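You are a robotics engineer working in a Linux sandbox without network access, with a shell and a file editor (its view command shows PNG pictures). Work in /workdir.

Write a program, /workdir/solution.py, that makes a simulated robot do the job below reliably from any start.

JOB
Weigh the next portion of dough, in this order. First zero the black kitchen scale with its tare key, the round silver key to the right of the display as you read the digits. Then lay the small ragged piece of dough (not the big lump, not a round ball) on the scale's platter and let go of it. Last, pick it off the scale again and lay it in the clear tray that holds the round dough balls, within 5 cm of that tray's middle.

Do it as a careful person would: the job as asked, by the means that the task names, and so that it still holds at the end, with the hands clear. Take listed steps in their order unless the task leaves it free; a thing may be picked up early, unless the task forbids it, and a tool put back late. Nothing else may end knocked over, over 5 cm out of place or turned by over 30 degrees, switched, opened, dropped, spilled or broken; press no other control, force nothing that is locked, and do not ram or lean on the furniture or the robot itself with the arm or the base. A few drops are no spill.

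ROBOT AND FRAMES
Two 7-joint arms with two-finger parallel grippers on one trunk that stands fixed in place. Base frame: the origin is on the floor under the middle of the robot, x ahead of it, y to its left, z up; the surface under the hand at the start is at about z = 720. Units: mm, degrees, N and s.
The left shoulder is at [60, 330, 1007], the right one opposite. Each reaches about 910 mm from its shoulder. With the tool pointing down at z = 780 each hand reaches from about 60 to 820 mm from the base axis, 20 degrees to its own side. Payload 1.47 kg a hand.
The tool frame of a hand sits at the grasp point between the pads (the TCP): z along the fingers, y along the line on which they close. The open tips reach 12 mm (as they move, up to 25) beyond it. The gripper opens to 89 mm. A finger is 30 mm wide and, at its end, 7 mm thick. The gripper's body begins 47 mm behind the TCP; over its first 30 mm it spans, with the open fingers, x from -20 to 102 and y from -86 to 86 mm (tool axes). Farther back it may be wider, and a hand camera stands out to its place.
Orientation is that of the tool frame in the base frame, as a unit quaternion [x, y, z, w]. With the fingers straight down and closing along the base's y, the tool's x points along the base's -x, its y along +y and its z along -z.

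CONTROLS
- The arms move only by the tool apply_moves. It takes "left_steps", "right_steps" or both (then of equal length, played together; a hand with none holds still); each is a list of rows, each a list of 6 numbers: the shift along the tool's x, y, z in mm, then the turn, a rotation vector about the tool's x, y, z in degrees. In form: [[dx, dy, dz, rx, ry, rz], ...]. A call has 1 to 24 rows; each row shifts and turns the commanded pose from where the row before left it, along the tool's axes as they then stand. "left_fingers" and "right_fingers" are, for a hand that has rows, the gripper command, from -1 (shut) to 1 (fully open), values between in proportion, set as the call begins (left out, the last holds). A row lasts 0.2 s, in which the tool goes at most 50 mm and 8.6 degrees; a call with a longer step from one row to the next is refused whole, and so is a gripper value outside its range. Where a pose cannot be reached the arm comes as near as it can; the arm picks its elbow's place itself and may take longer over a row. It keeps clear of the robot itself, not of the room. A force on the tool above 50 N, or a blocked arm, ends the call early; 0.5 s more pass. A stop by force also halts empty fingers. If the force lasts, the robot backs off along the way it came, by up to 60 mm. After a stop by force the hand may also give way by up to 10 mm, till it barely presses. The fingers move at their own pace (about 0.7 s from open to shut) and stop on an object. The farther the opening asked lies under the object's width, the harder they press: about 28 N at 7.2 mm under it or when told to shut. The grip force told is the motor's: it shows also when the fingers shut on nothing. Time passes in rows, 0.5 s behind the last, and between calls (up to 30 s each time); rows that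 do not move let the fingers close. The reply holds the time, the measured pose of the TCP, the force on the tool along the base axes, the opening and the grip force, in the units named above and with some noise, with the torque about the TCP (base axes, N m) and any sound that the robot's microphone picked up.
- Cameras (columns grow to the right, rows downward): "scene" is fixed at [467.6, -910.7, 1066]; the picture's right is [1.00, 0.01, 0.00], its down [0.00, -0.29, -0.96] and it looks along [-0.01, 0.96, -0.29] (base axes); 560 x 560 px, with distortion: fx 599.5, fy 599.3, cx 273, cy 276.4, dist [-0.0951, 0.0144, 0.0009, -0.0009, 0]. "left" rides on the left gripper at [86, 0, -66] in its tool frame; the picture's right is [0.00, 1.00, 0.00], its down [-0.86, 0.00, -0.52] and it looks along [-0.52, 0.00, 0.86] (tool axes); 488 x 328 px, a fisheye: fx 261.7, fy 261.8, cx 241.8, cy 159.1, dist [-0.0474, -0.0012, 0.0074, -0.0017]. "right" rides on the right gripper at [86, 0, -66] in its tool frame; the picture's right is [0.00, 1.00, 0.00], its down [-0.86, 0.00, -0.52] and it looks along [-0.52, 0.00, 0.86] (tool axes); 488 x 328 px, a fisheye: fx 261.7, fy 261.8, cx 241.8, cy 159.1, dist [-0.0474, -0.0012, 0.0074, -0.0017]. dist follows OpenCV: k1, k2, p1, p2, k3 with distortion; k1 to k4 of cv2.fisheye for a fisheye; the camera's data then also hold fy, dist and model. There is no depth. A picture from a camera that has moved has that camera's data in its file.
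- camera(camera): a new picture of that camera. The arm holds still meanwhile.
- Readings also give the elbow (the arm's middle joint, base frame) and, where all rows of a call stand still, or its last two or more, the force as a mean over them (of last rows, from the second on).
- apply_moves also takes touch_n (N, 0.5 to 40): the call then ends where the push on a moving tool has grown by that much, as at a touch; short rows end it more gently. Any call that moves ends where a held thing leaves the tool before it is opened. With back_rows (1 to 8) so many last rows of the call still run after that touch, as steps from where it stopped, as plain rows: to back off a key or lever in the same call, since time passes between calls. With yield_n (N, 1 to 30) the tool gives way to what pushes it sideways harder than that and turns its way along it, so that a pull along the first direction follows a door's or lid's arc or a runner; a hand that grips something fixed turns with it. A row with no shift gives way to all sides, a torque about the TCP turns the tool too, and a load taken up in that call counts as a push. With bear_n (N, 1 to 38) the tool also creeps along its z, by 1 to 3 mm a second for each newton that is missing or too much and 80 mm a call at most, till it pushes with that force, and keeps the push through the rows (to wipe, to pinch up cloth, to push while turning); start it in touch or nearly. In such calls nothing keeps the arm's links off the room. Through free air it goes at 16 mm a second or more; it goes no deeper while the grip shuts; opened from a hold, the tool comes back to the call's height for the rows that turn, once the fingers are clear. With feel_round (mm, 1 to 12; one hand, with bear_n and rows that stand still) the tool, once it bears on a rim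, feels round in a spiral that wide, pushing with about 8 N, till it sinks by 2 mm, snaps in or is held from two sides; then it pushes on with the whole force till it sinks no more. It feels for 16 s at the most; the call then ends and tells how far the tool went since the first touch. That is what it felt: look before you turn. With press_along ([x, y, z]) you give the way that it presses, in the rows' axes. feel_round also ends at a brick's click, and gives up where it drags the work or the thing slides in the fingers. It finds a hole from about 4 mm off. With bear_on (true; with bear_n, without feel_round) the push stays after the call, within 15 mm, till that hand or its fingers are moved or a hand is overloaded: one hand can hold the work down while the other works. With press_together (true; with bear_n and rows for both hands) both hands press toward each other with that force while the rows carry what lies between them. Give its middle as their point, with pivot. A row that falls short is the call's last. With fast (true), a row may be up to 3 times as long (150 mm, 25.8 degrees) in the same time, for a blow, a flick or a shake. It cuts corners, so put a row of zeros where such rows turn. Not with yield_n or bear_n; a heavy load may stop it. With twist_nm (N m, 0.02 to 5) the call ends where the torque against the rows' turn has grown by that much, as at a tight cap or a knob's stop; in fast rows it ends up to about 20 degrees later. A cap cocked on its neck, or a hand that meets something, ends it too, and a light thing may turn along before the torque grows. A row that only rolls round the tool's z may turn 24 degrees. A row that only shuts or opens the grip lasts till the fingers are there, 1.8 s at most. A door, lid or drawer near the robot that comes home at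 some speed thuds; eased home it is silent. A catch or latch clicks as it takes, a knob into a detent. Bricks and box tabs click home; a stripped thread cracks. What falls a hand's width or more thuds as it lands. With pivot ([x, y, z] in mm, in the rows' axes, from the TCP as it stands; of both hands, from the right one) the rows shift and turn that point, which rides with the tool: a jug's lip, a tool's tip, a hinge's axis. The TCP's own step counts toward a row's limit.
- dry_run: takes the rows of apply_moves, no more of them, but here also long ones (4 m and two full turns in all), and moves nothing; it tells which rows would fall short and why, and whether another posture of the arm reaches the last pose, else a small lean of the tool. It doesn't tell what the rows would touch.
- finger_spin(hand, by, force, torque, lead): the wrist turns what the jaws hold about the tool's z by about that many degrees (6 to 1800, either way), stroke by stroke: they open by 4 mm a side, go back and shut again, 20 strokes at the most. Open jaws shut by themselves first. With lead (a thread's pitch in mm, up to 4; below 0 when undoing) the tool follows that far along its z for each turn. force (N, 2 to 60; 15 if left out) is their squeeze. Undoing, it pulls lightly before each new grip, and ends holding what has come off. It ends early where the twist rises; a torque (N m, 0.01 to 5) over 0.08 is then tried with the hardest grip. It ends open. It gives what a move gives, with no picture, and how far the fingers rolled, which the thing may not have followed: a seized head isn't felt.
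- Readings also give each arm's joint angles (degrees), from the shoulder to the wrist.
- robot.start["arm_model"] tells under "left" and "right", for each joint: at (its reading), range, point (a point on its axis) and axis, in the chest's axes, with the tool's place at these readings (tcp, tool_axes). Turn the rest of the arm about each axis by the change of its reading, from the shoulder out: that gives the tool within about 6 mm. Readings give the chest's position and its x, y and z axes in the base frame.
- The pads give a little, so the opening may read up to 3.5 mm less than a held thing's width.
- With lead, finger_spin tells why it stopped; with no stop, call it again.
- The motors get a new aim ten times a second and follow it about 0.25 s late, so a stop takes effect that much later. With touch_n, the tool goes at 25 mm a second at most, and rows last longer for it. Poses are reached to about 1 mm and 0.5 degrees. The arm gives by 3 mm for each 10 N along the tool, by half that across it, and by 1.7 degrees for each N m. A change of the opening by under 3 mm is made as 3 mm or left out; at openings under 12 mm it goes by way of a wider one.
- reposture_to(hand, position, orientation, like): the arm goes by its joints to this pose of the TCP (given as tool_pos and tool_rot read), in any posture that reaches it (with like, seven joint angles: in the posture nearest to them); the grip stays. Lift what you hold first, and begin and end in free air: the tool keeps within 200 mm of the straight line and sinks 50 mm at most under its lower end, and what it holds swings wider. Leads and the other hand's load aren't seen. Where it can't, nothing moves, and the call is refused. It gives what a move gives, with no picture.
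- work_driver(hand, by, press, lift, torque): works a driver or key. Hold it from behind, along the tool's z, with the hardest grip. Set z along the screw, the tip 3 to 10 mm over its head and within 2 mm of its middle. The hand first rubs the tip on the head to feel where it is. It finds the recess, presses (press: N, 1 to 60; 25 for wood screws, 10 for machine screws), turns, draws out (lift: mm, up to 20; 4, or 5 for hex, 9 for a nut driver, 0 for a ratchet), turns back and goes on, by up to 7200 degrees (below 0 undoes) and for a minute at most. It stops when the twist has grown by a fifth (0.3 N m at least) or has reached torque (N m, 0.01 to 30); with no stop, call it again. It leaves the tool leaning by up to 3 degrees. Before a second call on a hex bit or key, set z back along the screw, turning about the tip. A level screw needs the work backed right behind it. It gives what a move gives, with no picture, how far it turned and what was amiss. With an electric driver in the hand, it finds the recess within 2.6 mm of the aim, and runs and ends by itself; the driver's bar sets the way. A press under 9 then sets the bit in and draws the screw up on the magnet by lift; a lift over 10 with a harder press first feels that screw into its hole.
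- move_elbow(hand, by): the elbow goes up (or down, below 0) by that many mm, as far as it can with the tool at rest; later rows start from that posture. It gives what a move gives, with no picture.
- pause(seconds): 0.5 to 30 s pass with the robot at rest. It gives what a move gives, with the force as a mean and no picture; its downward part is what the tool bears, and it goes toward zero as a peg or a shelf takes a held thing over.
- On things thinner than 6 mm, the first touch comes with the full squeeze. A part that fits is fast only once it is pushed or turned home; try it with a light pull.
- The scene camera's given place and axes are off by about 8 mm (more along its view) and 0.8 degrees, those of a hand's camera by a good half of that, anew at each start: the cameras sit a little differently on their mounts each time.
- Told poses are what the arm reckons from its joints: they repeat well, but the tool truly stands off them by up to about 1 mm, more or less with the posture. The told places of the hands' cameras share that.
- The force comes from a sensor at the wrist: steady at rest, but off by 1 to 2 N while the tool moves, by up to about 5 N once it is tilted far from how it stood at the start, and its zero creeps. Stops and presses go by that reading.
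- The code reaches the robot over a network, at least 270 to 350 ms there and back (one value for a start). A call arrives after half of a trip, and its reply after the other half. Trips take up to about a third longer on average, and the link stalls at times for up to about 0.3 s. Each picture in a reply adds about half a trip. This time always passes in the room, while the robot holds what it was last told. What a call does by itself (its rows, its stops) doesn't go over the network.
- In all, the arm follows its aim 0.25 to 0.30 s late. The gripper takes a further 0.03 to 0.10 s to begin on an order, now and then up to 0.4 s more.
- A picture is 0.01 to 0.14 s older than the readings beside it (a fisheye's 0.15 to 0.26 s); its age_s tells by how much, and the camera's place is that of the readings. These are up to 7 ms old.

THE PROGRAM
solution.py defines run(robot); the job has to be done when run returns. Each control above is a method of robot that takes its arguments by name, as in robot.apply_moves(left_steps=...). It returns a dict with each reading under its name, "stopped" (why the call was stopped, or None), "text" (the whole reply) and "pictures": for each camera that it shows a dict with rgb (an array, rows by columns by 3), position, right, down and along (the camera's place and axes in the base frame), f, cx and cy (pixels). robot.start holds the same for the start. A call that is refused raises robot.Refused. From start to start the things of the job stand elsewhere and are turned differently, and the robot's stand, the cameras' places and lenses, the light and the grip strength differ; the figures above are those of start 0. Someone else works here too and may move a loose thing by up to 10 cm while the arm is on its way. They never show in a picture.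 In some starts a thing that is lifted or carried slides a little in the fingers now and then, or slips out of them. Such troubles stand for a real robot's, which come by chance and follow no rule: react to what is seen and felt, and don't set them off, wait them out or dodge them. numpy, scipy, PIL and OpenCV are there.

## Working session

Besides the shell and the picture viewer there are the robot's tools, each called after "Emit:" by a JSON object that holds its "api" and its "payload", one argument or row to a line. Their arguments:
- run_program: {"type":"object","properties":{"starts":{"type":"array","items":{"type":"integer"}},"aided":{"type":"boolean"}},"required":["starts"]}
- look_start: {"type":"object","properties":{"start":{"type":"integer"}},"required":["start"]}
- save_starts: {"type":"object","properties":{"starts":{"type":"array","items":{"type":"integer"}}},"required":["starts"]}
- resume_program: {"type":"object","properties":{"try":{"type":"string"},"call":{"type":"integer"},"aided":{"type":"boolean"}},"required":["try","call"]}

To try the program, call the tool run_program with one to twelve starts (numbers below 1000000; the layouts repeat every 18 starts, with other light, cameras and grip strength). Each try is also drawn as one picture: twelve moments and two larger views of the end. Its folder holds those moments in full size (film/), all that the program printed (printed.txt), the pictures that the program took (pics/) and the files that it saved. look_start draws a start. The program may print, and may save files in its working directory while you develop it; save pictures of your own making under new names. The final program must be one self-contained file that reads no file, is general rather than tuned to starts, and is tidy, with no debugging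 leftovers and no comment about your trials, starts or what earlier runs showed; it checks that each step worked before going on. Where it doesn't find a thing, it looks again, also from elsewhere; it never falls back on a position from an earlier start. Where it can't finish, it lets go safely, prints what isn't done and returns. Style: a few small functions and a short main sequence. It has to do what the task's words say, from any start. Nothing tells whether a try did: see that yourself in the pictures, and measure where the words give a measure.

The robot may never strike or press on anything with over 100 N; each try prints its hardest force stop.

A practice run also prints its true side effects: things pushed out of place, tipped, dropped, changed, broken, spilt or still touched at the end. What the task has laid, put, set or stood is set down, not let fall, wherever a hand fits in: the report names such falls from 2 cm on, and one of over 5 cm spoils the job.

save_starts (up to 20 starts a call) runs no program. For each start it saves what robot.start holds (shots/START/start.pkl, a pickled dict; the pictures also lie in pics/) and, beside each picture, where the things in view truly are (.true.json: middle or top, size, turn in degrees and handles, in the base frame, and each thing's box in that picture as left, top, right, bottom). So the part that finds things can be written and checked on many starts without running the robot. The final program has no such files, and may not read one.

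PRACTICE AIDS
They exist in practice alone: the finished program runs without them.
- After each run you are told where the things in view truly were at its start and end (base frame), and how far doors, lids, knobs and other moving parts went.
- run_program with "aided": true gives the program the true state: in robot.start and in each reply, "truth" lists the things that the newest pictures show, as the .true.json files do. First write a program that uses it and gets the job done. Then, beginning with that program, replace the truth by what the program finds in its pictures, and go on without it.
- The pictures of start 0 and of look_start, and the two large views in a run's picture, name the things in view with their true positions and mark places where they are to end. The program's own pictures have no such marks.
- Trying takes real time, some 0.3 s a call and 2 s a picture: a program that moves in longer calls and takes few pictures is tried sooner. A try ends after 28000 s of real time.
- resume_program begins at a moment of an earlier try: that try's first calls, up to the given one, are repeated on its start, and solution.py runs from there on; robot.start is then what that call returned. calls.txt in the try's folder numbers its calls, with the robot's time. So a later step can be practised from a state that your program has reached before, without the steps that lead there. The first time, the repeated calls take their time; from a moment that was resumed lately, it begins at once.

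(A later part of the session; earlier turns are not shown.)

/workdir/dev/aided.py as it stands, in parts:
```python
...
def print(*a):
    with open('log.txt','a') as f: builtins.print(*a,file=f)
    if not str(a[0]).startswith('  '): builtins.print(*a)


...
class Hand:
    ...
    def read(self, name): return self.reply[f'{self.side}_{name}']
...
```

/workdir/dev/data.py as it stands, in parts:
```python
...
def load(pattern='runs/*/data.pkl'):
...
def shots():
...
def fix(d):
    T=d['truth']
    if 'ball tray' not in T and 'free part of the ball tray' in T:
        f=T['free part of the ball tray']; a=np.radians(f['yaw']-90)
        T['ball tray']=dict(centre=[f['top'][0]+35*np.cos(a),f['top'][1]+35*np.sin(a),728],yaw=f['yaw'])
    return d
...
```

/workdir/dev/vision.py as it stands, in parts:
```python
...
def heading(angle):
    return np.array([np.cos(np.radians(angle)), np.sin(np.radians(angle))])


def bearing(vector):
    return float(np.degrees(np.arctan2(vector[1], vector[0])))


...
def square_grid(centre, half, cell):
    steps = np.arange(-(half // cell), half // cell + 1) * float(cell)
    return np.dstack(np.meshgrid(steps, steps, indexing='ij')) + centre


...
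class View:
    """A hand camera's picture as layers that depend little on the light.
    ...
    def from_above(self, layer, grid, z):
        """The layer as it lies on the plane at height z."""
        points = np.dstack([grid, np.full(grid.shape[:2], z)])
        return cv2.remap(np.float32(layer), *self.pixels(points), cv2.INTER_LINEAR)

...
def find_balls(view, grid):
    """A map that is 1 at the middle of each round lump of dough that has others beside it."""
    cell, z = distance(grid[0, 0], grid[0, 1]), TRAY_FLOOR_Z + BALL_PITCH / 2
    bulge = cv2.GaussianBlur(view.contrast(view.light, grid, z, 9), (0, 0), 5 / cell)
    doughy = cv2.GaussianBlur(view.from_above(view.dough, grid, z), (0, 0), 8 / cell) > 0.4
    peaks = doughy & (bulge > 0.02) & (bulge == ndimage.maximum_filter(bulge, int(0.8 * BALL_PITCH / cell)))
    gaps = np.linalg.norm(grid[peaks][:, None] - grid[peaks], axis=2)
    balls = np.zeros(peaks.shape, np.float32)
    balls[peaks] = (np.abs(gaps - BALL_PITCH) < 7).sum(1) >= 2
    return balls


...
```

```bash
cd /workdir; cat dev/aided.py; cat dev/data.py; cat dev/ev1.py; cat dev/mont.py
```

```text
import numpy as np, pickle, cv2
from scipy.spatial.transform import Rotation as Rot

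TABLE_Z = 720.0
SHOULDER = {'left': np.array([60.0, 330.0]), 'right': np.array([60.0, -330.0])}
TRUTH = {}; DATA = []
import builtins
def print(*a):
    with open('log.txt','a') as f: builtins.print(*a,file=f)
    if not str(a[0]).startswith('  '): builtins.print(*a)


def note(r):
    for t in r.get('truth', []):
        n = t['name']
        if n in ('dough ball',): continue
        c = t.get('centre', t.get('top'))
        if n in TRUTH and n in ('kitchen scale','ball tray','dough tray','dough lump'):
            o = TRUTH[n].get('centre')
            if np.hypot(c[0]-o[0], c[1]-o[1]) > 3: print('MOVED', n, o, c, r.get('time_s'))
        TRUTH[n] = t

def heading(deg):
    return np.array([np.cos(np.radians(deg)), np.sin(np.radians(deg))])
def bearing(v):
    return float(np.degrees(np.arctan2(v[1], v[0])))
def pointing_down(yaw):
    return Rot.from_euler('z', yaw, degrees=True) * Rot.from_quat([0, 1, 0, 0])
def tip_length(opening):
    return float(np.interp(opening, [0, 20, 35, 55, 70, 89], [24.7, 25.5, 25.0, 22.3, 19.0, 12.7]))

class Hand:
    def __init__(self, robot, side):
        self.robot, self.side, self.reply = robot, side, robot.start
        self.wrist_sign = np.sign(robot.start['arm_model'][side]['axis'][6][2])
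    def read(self, name): return self.reply[f'{self.side}_{name}']
    @property
    def pos(self): return np.array(self.read('tool_pos'))
    @property
    def rot(self): return Rot.from_quat(self.read('tool_rot'))
    @property
    def yaw(self): return bearing(-self.rot.apply([1, 0, 0]))
    def rows(self, points, turn, step, spin):
        rows, pos, rot = [], self.pos, self.rot
        for point in points:
            count = int(max(1, np.ceil(np.linalg.norm(point - pos) / step), np.ceil(abs(turn) / spin)))
            for i in range(1, count + 1):
                new = pointing_down(self.yaw + (turn * i / count if point is points[0] else total))
                rows.append([*rot.inv().apply((point - pos) / count), *(rot.inv() * new).as_rotvec(degrees=True)])
                rot = new
            if point is points[0]: total = turn
            pos, turn = point, 0
        return np.array(rows).tolist()
    def send(self, rows, opening=None, **options):
        if opening is not None:
            options[f'{self.side}_fingers'] = float(np.clip(opening / 44.5 - 1, -1, 1))
        self.reply = self.robot.apply_moves(**{f'{self.side}_steps': rows}, **options)
        note(self.reply)
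        r=self.reply
        extra=[l for l in r['text'].split('\n') if 'reach' in l or 'heard' in l or 'stopped' in l]
        print(f"  {r['time_s']} {self.side} {self.read('tool_pos')} yaw {self.yaw:.0f} F {self.read('contact_force')[2]} o {self.read('opening')} gf {self.read('grasp_force')} j {[round(a) for a in self.read('joint angles')]} ez {self.read('elbow')[2]} piece {TRUTH.get('torn dough piece',{}).get('centre')}", *[e[:90] for e in extra])
    def go(self, xy, z, turn=0.0, step=40.0, **options):
        rows = self.rows([np.array([*xy, z])], turn, step, 8.0)
        for i in range(0, len(rows), 24):
            self.send(rows[i:i + 24], **options)
            if self.reply['stopped']: break
    def grip(self, opening): self.send([[0.0] * 6], opening)
    def wrist_after(self, xy, turn):
        swing = bearing(xy - SHOULDER[self.side]) - bearing(self.pos[:2] - SHOULDER[self.side])
        return self.read('joint angles')[6] + self.wrist_sign * (turn - swing)
    def best_turn(self, turns, points):
        def cost(turn):
            return abs(turn) + 10 * max(0, max(abs(self.wrist_after(p[:2], turn)) for p in points) - 150)
        ranked = sorted(turns, key=cost)
        for turn in ranked[:4]:
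            t = self.robot.dry_run(**{f'{self.side}_steps': self.rows(points, turn, 2000, 90)})['text']
            if 'fall short' not in t: return turn
            print('   dry', turn, t[:150])
        return ranked[0]
    def look_at(self, xy, z):
        back = (z + 66 - TABLE_Z) * 0.45 - 86
        turn = self.best_turn(range(-180, 181, 20), [np.array([*xy, z])])
        self.go(xy - back * heading(self.yaw + turn), z, turn)
    def snap(self, tag, cam=None):
        r = self.robot.camera(camera=cam or self.side); note(r)
        p = dict(r['pictures'][cam or self.side]); p['png'] = cv2.imencode('.png', p.pop('rgb'))[1]
        DATA.append(dict(tag=tag, side=cam or self.side, pic=p, pos=self.pos, quat=self.read('tool_rot'), opening=self.read('opening'), truth=dict(TRUTH), seen=r['truth']))

def piece():
    t = TRUTH['torn dough piece']; c = np.array(t['corners'])[:, :2]
    u, s, v = np.linalg.svd(c - c.mean(0))
    return np.array(t['centre'], float), bearing(v[0])
def T(n): return np.array(TRUTH[n].get('centre', TRUTH[n].get('top')), float)

def transfer(hand, other, goal, goal_z, w):
    for attempt in range(4):
        p, ang = piece(); base = 748 if p[2] > 748 else 723 if np.linalg.norm(p[:2]-T('ball tray')[:2])<150 else 720
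        hand.look_at(p[:2], 880); hand.snap('piece_mid')
        p, ang = piece()
        t0 = (ang - hand.yaw + 90) % 180 - 90
        turn = hand.best_turn([t0 + 180 * k for k in range(-2, 3)], [np.array([*p[:2], base + 80]), np.array([*p[:2], base + 27]), np.array([*T(goal)[:2], 790])])
        hand.go(p[:2], base + 80, turn, opening=52); hand.snap('piece_near')
        if np.linalg.norm(piece()[0] - p) > 8: print('PIECE MOVED', p, piece()); continue
        hand.go(p[:2], base + 50); hand.go(p[:2], base + 27, step=4, touch_n=3); hand.snap('around')
        if np.linalg.norm(piece()[0] - p) > 8: print('PIECE MOVED late', p, piece()); hand.go(p[:2], 850); continue
        hand.grip(w); hand.snap('closed')
        hand.go(p[:2], 790, step=10); hand.snap('lifted')
        if not hand.reply['stopped']:
            hand.go(T(goal)[:2], 790, step=20); hand.snap('carried'); other.snap('watch'); hand.snap('scene_carried','scene')
        if np.linalg.norm(piece()[0] - hand.pos) > 35 or hand.reply['stopped']:
            print('SLIPPED', piece(), hand.pos); hand.go(hand.pos[:2], 850, opening=89); w -= 2; continue
        hand.go(hand.pos[:2], goal_z + 20, step=3, touch_n=2)
        hand.grip(50); hand.go(hand.pos[:2], goal_z + 80, step=15); hand.snap('laid'); hand.go(hand.pos[:2], 880, opening=89)
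        return

def run(robot):
    note(robot.start)
    L, R = Hand(robot, 'left'), Hand(robot, 'right')
    try:
        L.look_at(np.array([520, 220]), 1040); L.snap('survey')
        R.look_at(np.array([650, -230]), 1060); R.snap('survey'); R.snap('scene', 'scene')
        L.look_at((T('tare key') + T('power key'))[:2] / 4 + T('kitchen scale')[:2] / 2, 890); L.snap('scale_mid')
        for i in range(3):
            k = T('tare key')
            L.go(k[:2], 815, L.best_turn(range(-180, 181, 20), [np.array([*k[:2], 815]), np.array([*k[:2], 760])]), opening=0); L.snap('key_near')
            if np.linalg.norm(T('tare key') - k) < 4: break
        L.go(k[:2], 775); L.go(k[:2], 760, step=1.5, touch_n=2.5); L.send([[0,0,1.75,0,0,0]]*2)
        L.go(k[:2], 815); L.snap('key_after'); L.go(k[:2], 880, opening=89)
        transfer(L, R, 'scale platter', 748, 20)
        L.look_at(T('scale platter')[:2], 900); L.snap('on_scale')
        L.look_at(np.array([500, 380]), 1000); L.snap('parked')
        R.look_at(T('ball tray')[:2], 1060); R.snap('tray')
        transfer(R, L, 'ball tray', 723, 17)
        R.look_at(T('ball tray')[:2], 1060); R.snap('tray_end')
        print('END', piece(), T('ball tray'))
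    finally:
        pickle.dump(DATA, open('data.pkl', 'wb'))
import pickle,glob,cv2,numpy as np,json
def load(pattern='runs/*/data.pkl'):
    out=[]
    for f in sorted(glob.glob(pattern)):
        D=pickle.load(open(f,'rb'))
        full={}
        for d in D: 
            for k,v in d['truth'].items(): full.setdefault(k,v)
        for d in D:
            d['pic']['rgb']=cv2.imdecode(d['pic']['png'],1); d['run']=f.split('/')[1]
            d['truth']={**full,**d['truth']}
            out.append(d)
    return out
def shots():
    import os
    ids=sorted(int(i) for i in os.listdir('shots')); lay={}
    for i in ids:
        for c in ('scene','left','right'):
            for t in json.load(open(f'shots/{i}/pics/000_{c}.true.json'))['things']:
                lay.setdefault(i%18,{}).setdefault(t['name'],t)
    for T in lay.values():
        if 'ball tray' not in T:
            f=T['free part of the ball tray']; a=np.radians(f['yaw']-90)
            T['ball tray']=dict(centre=[f['top'][0]+35*np.cos(a),f['top'][1]+35*np.sin(a),728],yaw=f['yaw'])
    out=[]
    for i in ids:
        s=pickle.load(open(f'shots/{i}/start.pkl','rb'))
        for c in ('left','right'):
            out.append(dict(run=f's{i}',tag='start',side=c,pic=s['pictures'][c],pos=np.array(s[c+'_tool_pos']),quat=s[c+'_tool_rot'],opening=s[c+'_opening'],truth=lay[i%18]))
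    return out
def fix(d):
    T=d['truth']
    if 'ball tray' not in T and 'free part of the ball tray' in T:
        f=T['free part of the ball tray']; a=np.radians(f['yaw']-90)
        T['ball tray']=dict(centre=[f['top'][0]+35*np.cos(a),f['top'][1]+35*np.sin(a),728],yaw=f['yaw'])
    return d
def tile(ims,cols,f='/tmp/m.png'):
    H=max(i.shape[0] for i in ims); W=max(i.shape[1] for i in ims)
    ims=[cv2.copyMakeBorder(i if i.ndim==3 else cv2.merge([i]*3),0,H-i.shape[0]+2,0,W-i.shape[1]+2,0) for i in ims]
    while len(ims)%cols: ims.append(ims[0]*0)
    cv2.imwrite(f,np.vstack([np.hstack(ims[k:k+cols]) for k in range(0,len(ims),cols)])[...,::-1])
import sys,time; sys.path.insert(0,'dev')
from data import *; from vision import *
import collections
from multiprocessing import Pool
cv2.setNumThreads(1)
A=[fix(d) for d in load() if d['side']!='scene']+shots()
def view(d): return View(d['pic'],d['pos'],Rotation.from_quat(d['quat']),d['opening'])
def sc(i):
    d=A[i]; v=view(d); s=find_scale(v,d['pos'][:2]); T=d['truth']
    return np.round([distance(point_on(s,TARE_KEY),T['tare key']['centre']),(s.angle+180)%360-180,s.score],2)
def tr(i):
    d=A[i]; v=view(d); t,n,m=find_tray(v,d['pos'][:2]+100*heading(bearing(-v.tool_rot.apply([1,0,0])))); T=d['truth']['ball tray']
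    return np.round([distance(t.xy,T['centre']),(t.angle-T['yaw'])%180-90,t.score,n,m],3)
def pc(i):
    d=A[i]; v=view(d); p,n=find_piece(v,d['pos'][:2]); T=d['truth']['torn dough piece']
    if p is None: return np.array([999,0,0,0,0])
    return np.round([distance(p.xy,T['centre']),p.yaw,p.width,T['centre'][2]-p.ground,n],1)
def hd(i): return np.round([0,0,dough_between_fingers(view(A[i]))],2)
if __name__=='__main__':
    f={'sc':sc,'tr':tr,'pc':pc,'hd':hd}[sys.argv[1]]; I=[i for i,d in enumerate(A) if d['tag']+':'+d['side'][0] in sys.argv[3:]]
    t=time.time(); R=Pool(2).map(f,I); print('s each',(time.time()-t)*2/len(I))
    G=collections.defaultdict(list)
    for i,r in zip(I,R): G[A[i]['tag'],A[i]['side']].append((A[i]['run'],r))
    np.set_printoptions(suppress=True,linewidth=200)
    for k,g in G.items():
        ok=np.array([r for _,r in g if r[0]<float(sys.argv[2])]); bad=[(n,r.tolist()) for n,r in g if r[0]>=float(sys.argv[2])]
        print(k,len(ok),'/',len(g),*([] if not len(ok) else ['min',ok.min(0),'med',np.median(ok,0),'max',ok.max(0)]))
        if bad: print('    bad (top):',sorted(bad,key=lambda b:-b[1][2])[:4])
import sys,cv2,numpy as np
out=sys.argv[1]; cols=int(sys.argv[2]); fs=sys.argv[3:]
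ims=[cv2.imread(f) for f in fs]
H=max(i.shape[0] for i in ims); W=max(i.shape[1] for i in ims)
ims=[cv2.copyMakeBorder(i,0,H-i.shape[0],0,W-i.shape[1],0) for i in ims]
for i,f in zip(ims,fs): cv2.putText(i,'/'.join(f.split('/')[-3:]),(60,14),0,.45,(0,255,255),1)
while len(ims)%cols: ims.append(ims[0]*0)
cv2.imwrite(out,np.vstack([np.hstack(ims[k:k+cols]) for k in range(0,len(ims),cols)]))
```

```bash
cd /workdir; ls runs/008_start1 runs/008_start1/*/ | head -30; du -sh runs shots; nproc; cat runs/008_start1/log.txt | head -70 | cut -c1-220; ls shots | wc -l; ls shots/0 shots/0/pics
```

```text
runs/008_start1:
calls.txt
data.pkl
film.png
log.txt
printed.txt
solution.py
101M	runs
212M	shots
2
  1.6 left [437.9, 190.0, 1040.1] yaw 20 F 0.0 o 88.8 gf 0.0 j [36, -15, -14, 120, -4, 75, -136] ez 1303.2 piece [449.0, 272.0, 727.0]
  4.0 right [558.2, -197.9, 1059.6] yaw -20 F 0.4 o 88.8 gf 0.0 j [-26, 10, 46, 93, -7, 80, -140] ez 1289.1 piece [449.0, 272.0, 727.0]
  7.1 left [394.0, 92.8, 889.4] yaw 20 F -0.2 o 88.8 gf 0.1 j [41, -6, -6, 137, -1, 49, -124] ez 1303.9 piece [449.0, 272.0, 727.0]
  9.4 left [377.2, 52.7, 815.4] yaw 20 F -0.1 o 0.0 gf 22.3 j [44, 6, -2, 138, 0, 36, -119] ez 1293.0 piece [449.0, 272.0, 727.0]
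  11.1 left [376.9, 53.8, 775.3] yaw 20 F 0.0 o 0.0 gf 22.6 j [43, 12, -2, 139, 1, 29, -119] ez 1284.1 piece [449.0, 272.0, 727.0]
  13.8 left [377.5, 52.8, 766.7] yaw 20 F 2.2 o 0.0 gf 22.2 j [43, 13, -2, 139, 1, 28, -119] ez 1279.8 piece [449.0, 272.0, 727.0] heard: click stopped in row 9 (left hand): the force on the tool changed by as much as wa
  15.0 left [377.5, 52.9, 765.2] yaw 20 F 5.5 o 0.0 gf 22.0 j [43, 13, -2, 139, 1, 28, -119] ez 1280.0 piece [449.0, 272.0, 727.0] heard: click
  16.2 left [376.6, 53.1, 812.0] yaw 20 F -0.4 o 0.0 gf 22.8 j [42, 6, -1, 139, 1, 35, -120] ez 1293.0 piece [449.0, 272.0, 727.0]
  18.1 left [377.4, 53.1, 880.7] yaw 20 F 0.1 o 88.8 gf 0.2 j [42, -2, 0, 135, 0, 48, -118] ez 1302.0 piece [449.0, 272.0, 727.0]
  20.4 left [433.8, 266.9, 879.1] yaw 20 F 0.0 o 88.8 gf 0.0 j [27, -10, -17, 143, -4, 47, -148] ez 1304.0 piece [449.0, 272.0, 727.0]
  24.5 left [448.9, 272.0, 799.5] yaw 116 F 0.0 o 51.6 gf 0.1 j [22, 4, -13, 145, 2, 32, -56] ez 1295.9 piece [449.0, 272.0, 727.0]
  26.0 left [449.1, 271.5, 770.2] yaw 116 F 0.0 o 51.6 gf 0.1 j [22, 9, -12, 145, 4, 26, -58] ez 1288.9 piece [449.0, 272.0, 727.0]
  28.1 left [448.9, 271.7, 746.8] yaw 116 F 0.2 o 51.6 gf 0.0 j [21, 13, -11, 145, 7, 22, -60] ez 1281.0 piece [449.0, 272.0, 727.0]
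  30.0 left [448.5, 271.8, 747.1] yaw 116 F 0.3 o 20.0 gf 1.1 j [21, 13, -11, 145, 7, 23, -60] ez 1281.0 piece [448.0, 272.0, 728.0]
  32.4 left [449.7, 272.2, 790.7] yaw 116 F 0.0 o 20.0 gf 0.6 j [21, 5, -13, 145, 2, 30, -57] ez 1293.9 piece [449.0, 272.0, 771.0]
  35.5 left [479.7, 99.3, 787.8] yaw 116 F 0.2 o 20.0 gf 0.3 j [37, 18, -8, 126, 4, 36, -38] ez 1269.1 piece [479.0, 99.0, 768.0]
  39.3 left [480.0, 99.1, 773.2] yaw 116 F 1.1 o 20.0 gf 0.7 j [36, 20, -8, 126, 5, 34, -39] ez 1263.1 piece [479.0, 99.0, 755.0] stopped in row 7 (left hand): the force on the tool changed by as much as was asked; the c
  40.7 left [479.9, 99.2, 773.2] yaw 116 F 0.3 o 50.0 gf 0.0 j [36, 20, -8, 126, 5, 34, -39] ez 1263.9 piece [479.0, 99.0, 756.0]
  42.3 left [479.2, 99.5, 828.1] yaw 116 F 0.0 o 50.0 gf 0.1 j [37, 13, -8, 125, 2, 42, -37] ez 1280.0 piece [479.0, 99.0, 756.0]
  44.1 left [479.2, 99.7, 879.2] yaw 116 F -0.2 o 88.8 gf 0.2 j [37, 8, -8, 123, 2, 49, -36] ez 1290.0 piece [479.0, 99.0, 756.0]
  45.5 left [491.0, 78.1, 900.7] yaw 116 F 0.1 o 88.8 gf 0.0 j [37, 10, -7, 116, 2, 54, -35] ez 1287.1 piece [479.0, 99.0, 756.0]
  48.5 left [531.1, 316.6, 1000.5] yaw 116 F -0.1 o 88.8 gf 0.0 j [21, -1, -19, 112, 0, 69, -62] ez 1301.2 piece [479.0, 99.0, 756.0]
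   dry 0 right hand would fall short: row 1 (row 1: the arm is stretched; short by 61.0 mm and 0.0 degrees; no clear posture reaches the last pose from here; i
   dry -20 right hand would fall short: row 1 (row 1: the arm is stretched; short by 61.0 mm and 6.0 degrees; no clear posture reaches the last pose from here; i
   dry -40 right hand would fall short: row 1 (row 1: the arm is stretched; short by 61.0 mm and 12.0 degrees; no clear posture reaches the last pose from here; 
   dry -60 right hand would fall short: row 1 (row 1: the arm is stretched; short by 60.0 mm and 18.0 degrees; no clear posture reaches the last pose from here; 
  51.8 right [672.0, -199.4, 1059.5] yaw -20 F 0.2 o 88.8 gf 0.1 j [-8, 40, 39, 52, -24, 95, -138] ez 1206.1 piece [479.0, 99.0, 756.0]
  56.4 right [464.8, 103.3, 879.7] yaw -20 F -0.3 o 88.8 gf 0.0 j [13, 36, 43, 93, -27, 62, -96] ez 1223.3 piece [479.0, 99.0, 756.0]
  59.9 right [477.7, 99.9, 827.2] yaw -60 F -0.1 o 52.0 gf 0.1 j [19, 38, 33, 93, -24, 56, -60] ez 1209.1 piece [479.0, 99.0, 756.0]
  61.5 right [479.3, 98.9, 798.5] yaw -60 F -0.2 o 52.0 gf 0.1 j [20, 41, 31, 94, -26, 52, -58] ez 1200.0 piece [479.0, 99.0, 756.0]
  63.5 right [479.5, 98.6, 774.1] yaw -60 F 0.1 o 52.0 gf 0.0 j [21, 43, 30, 94, -27, 50, -58] ez 1189.0 piece [479.0, 99.0, 756.0]
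  65.5 right [479.6, 98.6, 774.6] yaw -60 F 0.3 o 17.2 gf 1.4 j [21, 43, 30, 94, -27, 50, -58] ez 1188.9 piece [479.0, 99.0, 756.0]
  67.2 right [478.5, 98.2, 789.9] yaw -60 F -0.2 o 17.2 gf 0.0 j [20, 41, 31, 95, -26, 51, -58] ez 1196.9 piece [478.0, 99.0, 771.0]
  72.9 right [760.6, -233.7, 788.9] yaw -60 F -0.4 o 17.2 gf 0.4 j [-3, 66, 24, 48, -23, 70, -104] ez 1085.0 piece [760.0, -233.0, 770.0]
  78.3 right [760.8, -233.6, 748.6] yaw -60 F 0.7 o 17.2 gf 0.4 j [-3, 68, 23, 50, -24, 66, -103] ez 1070.9 piece [760.0, -233.0, 731.0] stopped in row 16 (right hand): the force on the tool changed by as much as was ask
  79.6 right [760.8, -233.8, 748.5] yaw -60 F -0.1 o 50.0 gf 0.1 j [-3, 68, 23, 50, -24, 66, -103] ez 1070.9 piece [760.0, -234.0, 732.0]
  81.2 right [760.5, -233.9, 802.7] yaw -60 F -0.5 o 50.0 gf 0.0 j [-2, 65, 24, 47, -23, 72, -104] ez 1089.2 piece [760.0, -234.0, 732.0]
  83.2 right [760.4, -234.1, 880.7] yaw -60 F -0.4 o 88.8 gf 0.0 j [-1, 62, 24, 40, -21, 82, -106] ez 1105.0 piece [760.0, -234.0, 732.0]
   dry 0 right hand would fall short: row 1 (row 1: the arm is stretched; short by 146.0 mm and 0.0 degrees; no clear posture reaches the last pose from here; 
   dry -20 right hand would fall short: row 1 (row 1: the arm is stretched; short by 145.0 mm and 16.0 degrees; no clear posture reaches the last pose from here;
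   dry 20 right hand would fall short: row 1 (row 1: the arm is stretched; short by 143.0 mm and 16.0 degrees; no clear posture reaches the last pose from here;
   dry -40 right hand would fall short: row 1 (row 1: the arm is stretched; short by 144.0 mm and 32.0 degrees; no clear posture reaches the last pose from here;
  86.4 right [735.5, -192.3, 969.8] yaw -60 F -0.4 o 88.8 gf 0.0 j [8, 58, 14, 29, -12, 93, -105] ez 1118.9 piece [760.0, -234.0, 732.0] right hand out of reach, approached as far as the arm can: row 4 (row 4: the arm is
END (array([ 760., -234.,  732.]), -58.45990963586122) [ 762. -234.  728.]
78
shots/0:
pics
start.pkl

shots/0/pics:
000_left.json
000_left.png
000_left.true.json
000_right.json
000_right.png
000_right.true.json
000_scene.json
000_scene.png
000_scene.true.jsonls: cannot access 'runs/008_start1/*/': No such file or directory
```

View /workdir/start0/pics/000_scene.png

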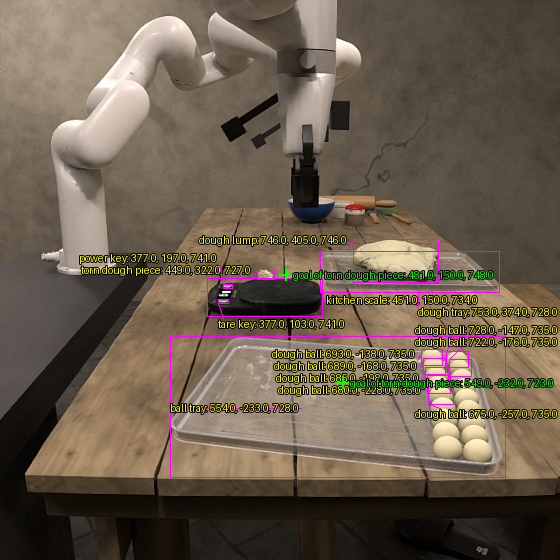

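```bash
cd /workdir; cat > /tmp/a.py <<'E'
import sys; sys.path.insert(0,'dev')
from data import *
S=shots()
for d in S[::2][:18]:
    T=d['truth']; c=T['ball tray']['centre']; p=T['scale platter']; p=p.get('centre',p.get('top'))
    print(d['run'],'tray',np.round(c[:2]),T['ball tray']['yaw'],'dR',round(np.hypot(c[0]-60,c[1]+330)),'platter',p[:2],'dR',round(np.hypot(p[0]-60,p[1]+330)),'dL',round(np.hypot(p[0]-60,p[1]-330)),'piece',T['torn dough piece']['centre'][:2],'lump',T['dough tray']['centre'][:2])
for i in range(78):
    s=pickle.load(open(f'shots/{i}/start.pkl','rb'))
    l,r=s['left_joint angles'],s['right_joint angles']
    if i<20 or l[5]<0 or r[5]<0 or l[6]>0 or r[6]>0: print(i,np.round(l).astype(int),np.round(r).astype(int),np.round(s['left_tool_pos']),np.round(s['right_tool_pos']))
print(s['arm_model']['left']['range'])
E
python3 /tmp/a.py
```

```text
s0 tray [ 554. -233.] 79.0 dR 503 platter [481.0, 150.0] dR 638 dL 458 piece [449.0, 322.0] lump [753.0, 374.0]Traceback (most recent call last):
  File "/tmp/a.py", line 6, in <module>
    print(d['run'],'tray',np.round(c[:2]),T['ball tray']['yaw'],'dR',round(np.hypot(c[0]-60,c[1]+330)),'platter',p[:2],'dR',round(np.hypot(p[0]-60,p[1]+330)),'dL',round(np.hypot(p[0]-60,p[1]-330)),'piece',T['torn dough piece']['centre'][:2],'lump',T['dough tray']['centre'][:2])
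                                                                                                                                                                                                                                                        ~^^^^^^^^^^^^^^
KeyError: 'dough tray'
```

```bash
cd /workdir; sed -i "s/,'lump',T\['dough tray'\]\['centre'\]\[:2\]//" /tmp/a.py; python3 /tmp/a.py
```

```text
s0 tray [ 554. -233.] 79.0 dR 503 platter [481.0, 150.0] dR 638 dL 458 piece [449.0, 322.0]
s1 tray [ 762. -234.] 8.0 dR 709 platter [480.0, 100.0] dR 601 dL 479 piece [449.0, 272.0]
s2 tray [745. -76.] -3.0 dR 731 platter [480.0, 100.0] dR 601 dL 479 piece [449.0, 272.0]
s3 tray [ 675. -265.] 75.0 dR 618 platter [480.0, 100.0] dR 601 dL 479 piece [449.0, 272.0]
s4 tray [ 725. -291.] 128.0 dR 666 platter [480.0, 100.0] dR 601 dL 479 piece [449.0, 272.0]
s5 tray [ 773. -243.] 78.0 dR 718 platter [530.0, 150.0] dR 672 dL 503 piece [499.0, 322.0]
s6 tray [ 567. -152.] -87.0 dR 537 platter [481.0, 150.0] dR 638 dL 458 piece [449.0, 322.0]
s7 tray [ 671. -227.] 73.0 dR 620 platter [480.0, 100.0] dR 601 dL 479 piece [449.0, 272.0]
s8 tray [ 624. -271.] -153.0 dR 567 platter [480.0, 100.0] dR 601 dL 479 piece [449.0, 272.0]
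s9 tray [ 672. -373.] 98.0 dR 614 platter [530.0, 50.0] dR 604 dL 547 piece [499.0, 222.0]
s10 tray [ 637. -317.] 71.0 dR 577 platter [481.0, 100.0] dR 602 dL 480 piece [449.0, 272.0]
s11 tray [ 732. -228.] -174.0 dR 680 platter [481.0, 150.0] dR 638 dL 458 piece [449.0, 322.0]
s12 tray [ 674. -299.] 174.0 dR 615 platter [481.0, 100.0] dR 602 dL 480 piece [449.0, 272.0]
s13 tray [ 686. -248.] 106.0 dR 631 platter [480.0, 100.0] dR 601 dL 479 piece [449.0, 272.0]
s14 tray [ 687. -266.] 179.0 dR 630 platter [481.0, 150.0] dR 638 dL 458 piece [449.0, 322.0]
s15 tray [ 662. -291.] -33.0 dR 603 platter [530.0, 100.0] dR 637 dL 523 piece [499.0, 272.0]
s16 tray [ 626. -273.] -95.0 dR 569 platter [480.0, 0.0] dR 534 dL 534 piece [449.0, 172.0]
s17 tray [ 786. -208.] -19.0 dR 736 platter [481.0, 150.0] dR 638 dL 458 piece [449.0, 322.0]
0 [-40  43  61  84 142 -75  24] [   7    4   17  112   -1   64 -155] [525. 374. 927.] [ 508. -130.  967.]
1 [  37  -24  -17  128   -7   74 -156] [ -14   32   44   88  -23   70 -146] [ 407.  221. 1032.] [ 618. -130.  940.]
2 [  70  -40  -52  127  -31   81 -150] [   2   14   29  104   -8   64 -146] [ 431.  316. 1021.] [528. -77. 953.]
3 [  80  -17  -64  123  -17   66 -156] [ -48   46   82   92  -46   82 -142] [487. 252. 975.] [ 612. -244.  965.]
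4 [  94  -25  -72  122  -26   68 -146] [  84  -17  -52  122  -14   70 -142] [483. 227. 970.] [ 439. -144. 1002.]
5 [  75  -50  -53  144  -39   76 -134] [  27   -1    6  112    0   70 -148] [377. 269. 949.] [ 457.  -76. 1006.]
6 [-23 -15  15 121   4  74 171] [  27   -2    4  117    0   65 -149] [ 461.  371. 1032.] [454. -93. 981.]
7 [  76  -32  -60  128  -29   72 -150] [ -60   16   85  118  -18   62 -147] [457. 296. 980.] [ 506. -174.  942.]
8 [  39  -16  -15  125   -4   71 -154] [ -54   37   80  107  -39   70 -142] [ 427.  180. 1019.] [ 567. -226.  931.]
9 [ 129  -40  -97  101  -42   77 -139] [ 112  -38  -90  110  -39   75 -146] [576. 208. 958.] [ 553. -281.  960.]
10 [  53  -20  -39  121  -13   75 -160] [  42   -8  -13  116   -2   71 -150] [ 458.  270. 1033.] [ 447. -120. 1019.]
11 [  76  -45  -54  125  -35   87 -145] [  27   -5    2  115    0   70 -150] [ 429.  319. 1033.] [ 450. -107. 1014.]
12 [  84  -19  -59  125  -17   66 -146] [  25   -4    4  121    0   64 -151] [458. 188. 973.] [ 449. -111.  974.]
13 [ 107  -34  -78  119  -35   72 -136] [ -16   10   41  111   -7   62 -152] [492. 207. 966.] [ 525. -138.  946.]
14 [ 108  -46  -81  103  -46   87 -147] [  23   -3    3  110    0   73 -154] [ 554.  325. 1006.] [ 476. -130. 1029.]
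15 [  89  -28  -70  127  -29   66 -146] [ -19   25   45   97  -19   66 -149] [473. 249. 949.] [ 592. -150.  938.]
16 [  99  -22  -77  123  -24   65 -146] [  78  -35  -48  128  -26   78 -138] [488. 215. 953.] [ 410. -214. 1021.]
17 [  85  -33  -64  124  -30   74 -145] [  28   -2    4  113    0   70 -148] [466. 262. 989.] [ 454.  -85. 1006.]
18 [  84  -33  -62  123  -30   76 -145] [ -51   42   87  104  -43   78 -134] [ 464.  265. 1001.] [ 557. -181.  959.]
19 [  64  -24  -36  125  -15   76 -146] [  82  -26  -50  123  -20   75 -140] [ 418.  198. 1034.] [ 429. -174. 1022.]
23 [-44  40  64  89 144 -74  24] [  33   -6   -4  115    0   71 -150] [505. 369. 940.] [ 450. -110. 1020.]
60 [-24 -15  14 125   4  69 169] [  26   -4    4  115    0   69 -150] [ 459.  383. 1008.] [ 452. -101. 1005.]
[[-175.0, 175.0], [-116.0, 118.0], [-175.0, 175.0], [-3.0, 181.0], [-175.0, 175.0], [-95.0, 178.0], [-175.0, 175.0]]
```

```bash
cd /workdir; head -c 1500 runs/008_start1/calls.txt; echo; grep -h -A1 "stopped in row.*left" runs/00[78]_*/log.txt | grep " o 0.0" | cut -c1-60,120-170
```

```text
1 0.2 s dry_run
2 1.6 s apply_moves
3 1.9 s camera
4 2.4 s dry_run
5 4.0 s apply_moves
6 4.3 s camera
7 4.8 s camera
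8 5.3 s dry_run
9 7.1 s apply_moves
10 7.5 s camera
11 7.9 s dry_run
12 9.4 s apply_moves
13 9.7 s camera
14 11.1 s apply_moves
15 13.8 s apply_moves
16 15.0 s apply_moves
17 16.2 s apply_moves
18 16.5 s camera
19 18.1 s apply_moves
20 18.4 s dry_run
21 20.4 s apply_moves
22 20.8 s camera
23 21.3 s dry_run
24 24.5 s apply_moves
25 24.8 s camera
26 26.0 s apply_moves
27 28.1 s apply_moves
28 28.4 s camera
29 30.0 s apply_moves
30 30.3 s camera
31 32.4 s apply_moves
32 32.7 s camera
33 35.5 s apply_moves
34 35.7 s camera
35 36.2 s camera
36 36.7 s camera
37 39.3 s apply_moves
38 40.7 s apply_moves
39 42.3 s apply_moves
40 42.7 s camera
41 44.1 s apply_moves
42 44.4 s dry_run
43 45.5 s apply_moves
44 45.8 s camera
45 46.3 s dry_run
46 48.5 s apply_moves
47 48.8 s camera
48 49.3 s dry_run
49 49.6 s dry_run
50 49.9 s dry_run
51 50.3 s dry_run
52 51.8 s apply_moves
53 52.0 s camera
54 52.5 s dry_run
55 56.4 s apply_moves
56 56.6 s camera
57 57.1 s dry_run
58 59.9 s apply_moves
59 60.2 s camera
60 61.5 s apply_moves
61 63.5 s apply_moves
62 63.9 s camera
63 65.5 s apply_moves
64 65.8 s camera
65 67.2 s apply_moves
66 67.5 s camera
67 72.9 s apply_moves
68 73.2 s camera
69 73.6 s camera
70 74.1 s camera
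71 78.3 s apply_moves
72 79.6 s apply_moves
73 81.2 s apply_moves
74 81.6 s camera
75 83.2 s apply_moves
76 83.7 s dry_run
77 84.0 s dry_run
78 84.3 s dry_run
79 84.7 s
  13.8 left [377.5, 52.8, 766.7] yaw 20 F 2.2 o 0.0 gf 22.2 2.0, 727.0] heard: click stopped in row 9 (left han
  15.0 left [377.5, 52.9, 765.2] yaw 20 F 5.5 o 0.0 gf 22.0 2.0, 727.0] heard: click
  15.9 left [376.7, 102.9, 766.5] yaw 0 F 1.4 o 0.0 gf 22.4 .0, 322.0, 727.0] stopped in row 8 (left hand): the
  17.2 left [376.9, 103.0, 764.8] yaw -0 F 7.5 o 0.0 gf 22.39.0, 322.0, 727.0] heard: click
  14.9 left [377.5, 102.4, 764.8] yaw 0 F 1.5 o 0.0 gf 22.0 .0, 322.0, 727.0] heard: click stopped in row 10 (l
  16.2 left [377.7, 102.7, 764.3] yaw 0 F 9.6 o 0.0 gf 22.4 .0, 322.0, 727.0]
  14.8 left [427.2, 52.7, 766.7] yaw 0 F 1.0 o 0.0 gf 21.7 j72.0, 727.0] stopped in row 9 (left hand): the forc
  16.1 left [427.1, 52.8, 765.3] yaw 0 F 5.3 o 0.0 gf 22.1 j72.0, 727.0] heard: click
  13.7 left [377.8, 52.6, 766.7] yaw -0 F 1.1 o 0.0 gf 23.0 272.0, 727.0] heard: click stopped in row 9 (left h
  15.0 left [378.1, 52.7, 764.7] yaw -0 F 5.7 o 0.0 gf 21.8 272.0, 727.0] heard: click
  14.1 left [377.3, 53.4, 766.4] yaw 20 F 0.3 o 0.0 gf 21.7 272.0, 727.0] stopped in row 9 (left hand): the for
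  15.4 left [377.0, 53.3, 764.8] yaw 20 F 4.7 o 0.0 gf 22.0 272.0, 727.0] heard: click
  14.9 left [377.2, 52.9, 765.5] yaw -0 F 1.6 o 0.0 gf 21.7 272.0, 727.0] heard: click stopped in row 9 (left h
  16.2 left [376.5, 53.2, 764.7] yaw -0 F 9.3 o 0.0 gf 21.5 272.0, 727.0]
  14.4 left [427.0, 103.1, 765.3] yaw 0 F 2.2 o 0.0 gf 22.3 .0, 322.0, 727.0] heard: click stopped in row 10 (l
  15.7 left [427.1, 103.2, 764.2] yaw -0 F 8.7 o 0.0 gf 21.99.0, 322.0, 727.0]
  14.5 left [377.0, 52.5, 765.7] yaw 20 F 1.9 o 0.0 gf 21.7 2.0, 727.0] heard: click stopped in row 10 (left ha
  15.7 left [377.1, 51.9, 764.8] yaw 20 F 8.8 o 0.0 gf 22.1 2.0, 727.0]
  14.7 left [427.8, 3.5, 767.1] yaw -0 F 0.0 o 0.0 gf 18.0 j0, 222.0, 727.0] heard: click stopped in row 9 (lef
  16.0 left [427.8, 3.3, 765.4] yaw -0 F 5.0 o 0.0 gf 16.3 j0, 222.0, 727.0] heard: click
```

```bash
cd /workdir; python3 - <<'E'
import re
s=open('dev/vision.py').read()
s=s.replace('''    doughy = cv2.GaussianBlur(view.from_above(view.dough, grid, z), (0, 0), 8 / cell) > 0.4
    peaks = doughy & (bulge''','''    dough = view.from_above(view.dough, grid, z)
    doughy, lump = (cv2.GaussianBlur(dough, (0, 0), size / cell) > share for size, share in ((8, 0.4), (45, 0.7)))
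    peaks = doughy & ~ndimage.binary_dilation(lump, iterations=int(120 / cell)) & (bulge''')
open('dev/vision.py','w').write(s)
E
cat > /tmp/b.py <<'E'
import sys; sys.path.insert(0,'dev')
from data import *; from vision import *
A=[fix(d) for d in load() if d['side']!='scene']+shots()
def view(d): return View(d['pic'],d['pos'],Rotation.from_quat(d['quat']),d['opening'])
import collections
G=collections.defaultdict(list)
for d in A:
    if d['tag'] not in ('survey','parked','tray','tray_end','start','carried'): continue
    v=view(d); grid=square_grid(d['pos'][:2]+100*heading(bearing(-v.tool_rot.apply([1,0,0]))),450,3)
    dough=v.from_above(v.dough,grid,738); m=cv2.GaussianBlur(dough,(0,0),15)
    T=d['truth']; r=[]
    for n in ('ball tray','dough lump'):
        if n not in T: r.append(np.nan); continue
        near=np.linalg.norm(grid-np.array(T[n]['centre'][:2]),axis=2)<(220 if n=='ball tray' else 120)
        r.append(m[near].max() if near.any() else 0)
    G[d['tag'],d['side']].append(r)
for k,g in G.items():
    g=np.array(g); print(k,len(g),'balls max',np.nanmax(g[:,0]).round(2),'lump',np.sort(g[:,1]).round(2)[::max(1,len(g)//12)])
E
python3 /tmp/b.py
```

```text
('survey', 'left') 12 balls max 0.74 lump [0.69 0.82 0.86 0.88 0.92 0.93 0.93 0.94 0.94 0.94 0.94 0.95]
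('survey', 'right') 12 balls max 0.5 lump [0.   0.   0.   0.   0.   0.   0.   0.   0.   0.   0.   0.55]
('carried', 'left') 11 balls max 0.43 lump [0.   0.   0.57 0.61 0.61 0.61 0.62 0.63 0.64 0.64 0.67]
('parked', 'left') 11 balls max 0.05 lump [0.81 0.9  0.9  0.91 0.91 0.92 0.92 0.92 0.93 0.93 0.93]
('tray', 'right') 11 balls max 0.49 lump [0.   0.   0.   0.   0.   0.   0.   0.   0.   0.31 0.92]
('carried', 'right') 11 balls max 0.54 lump [0. 0. 0. 0. 0. 0. 0. 0. 0. 0. 0.]
('tray_end', 'right') 11 balls max 0.5 lump [0.   0.   0.   0.   0.   0.   0.   0.   0.   0.   0.08]
('start', 'left') 78 balls max 0.84 lump [0.43 0.8  0.85 0.89 0.91 0.93 0.94 0.94 0.95  nan  nan  nan  nan]
('start', 'right') 78 balls max 0.6 lump [0.   0.   0.29 0.5  0.62 0.75 0.81 0.87 0.89  nan  nan  nan  nan]
```

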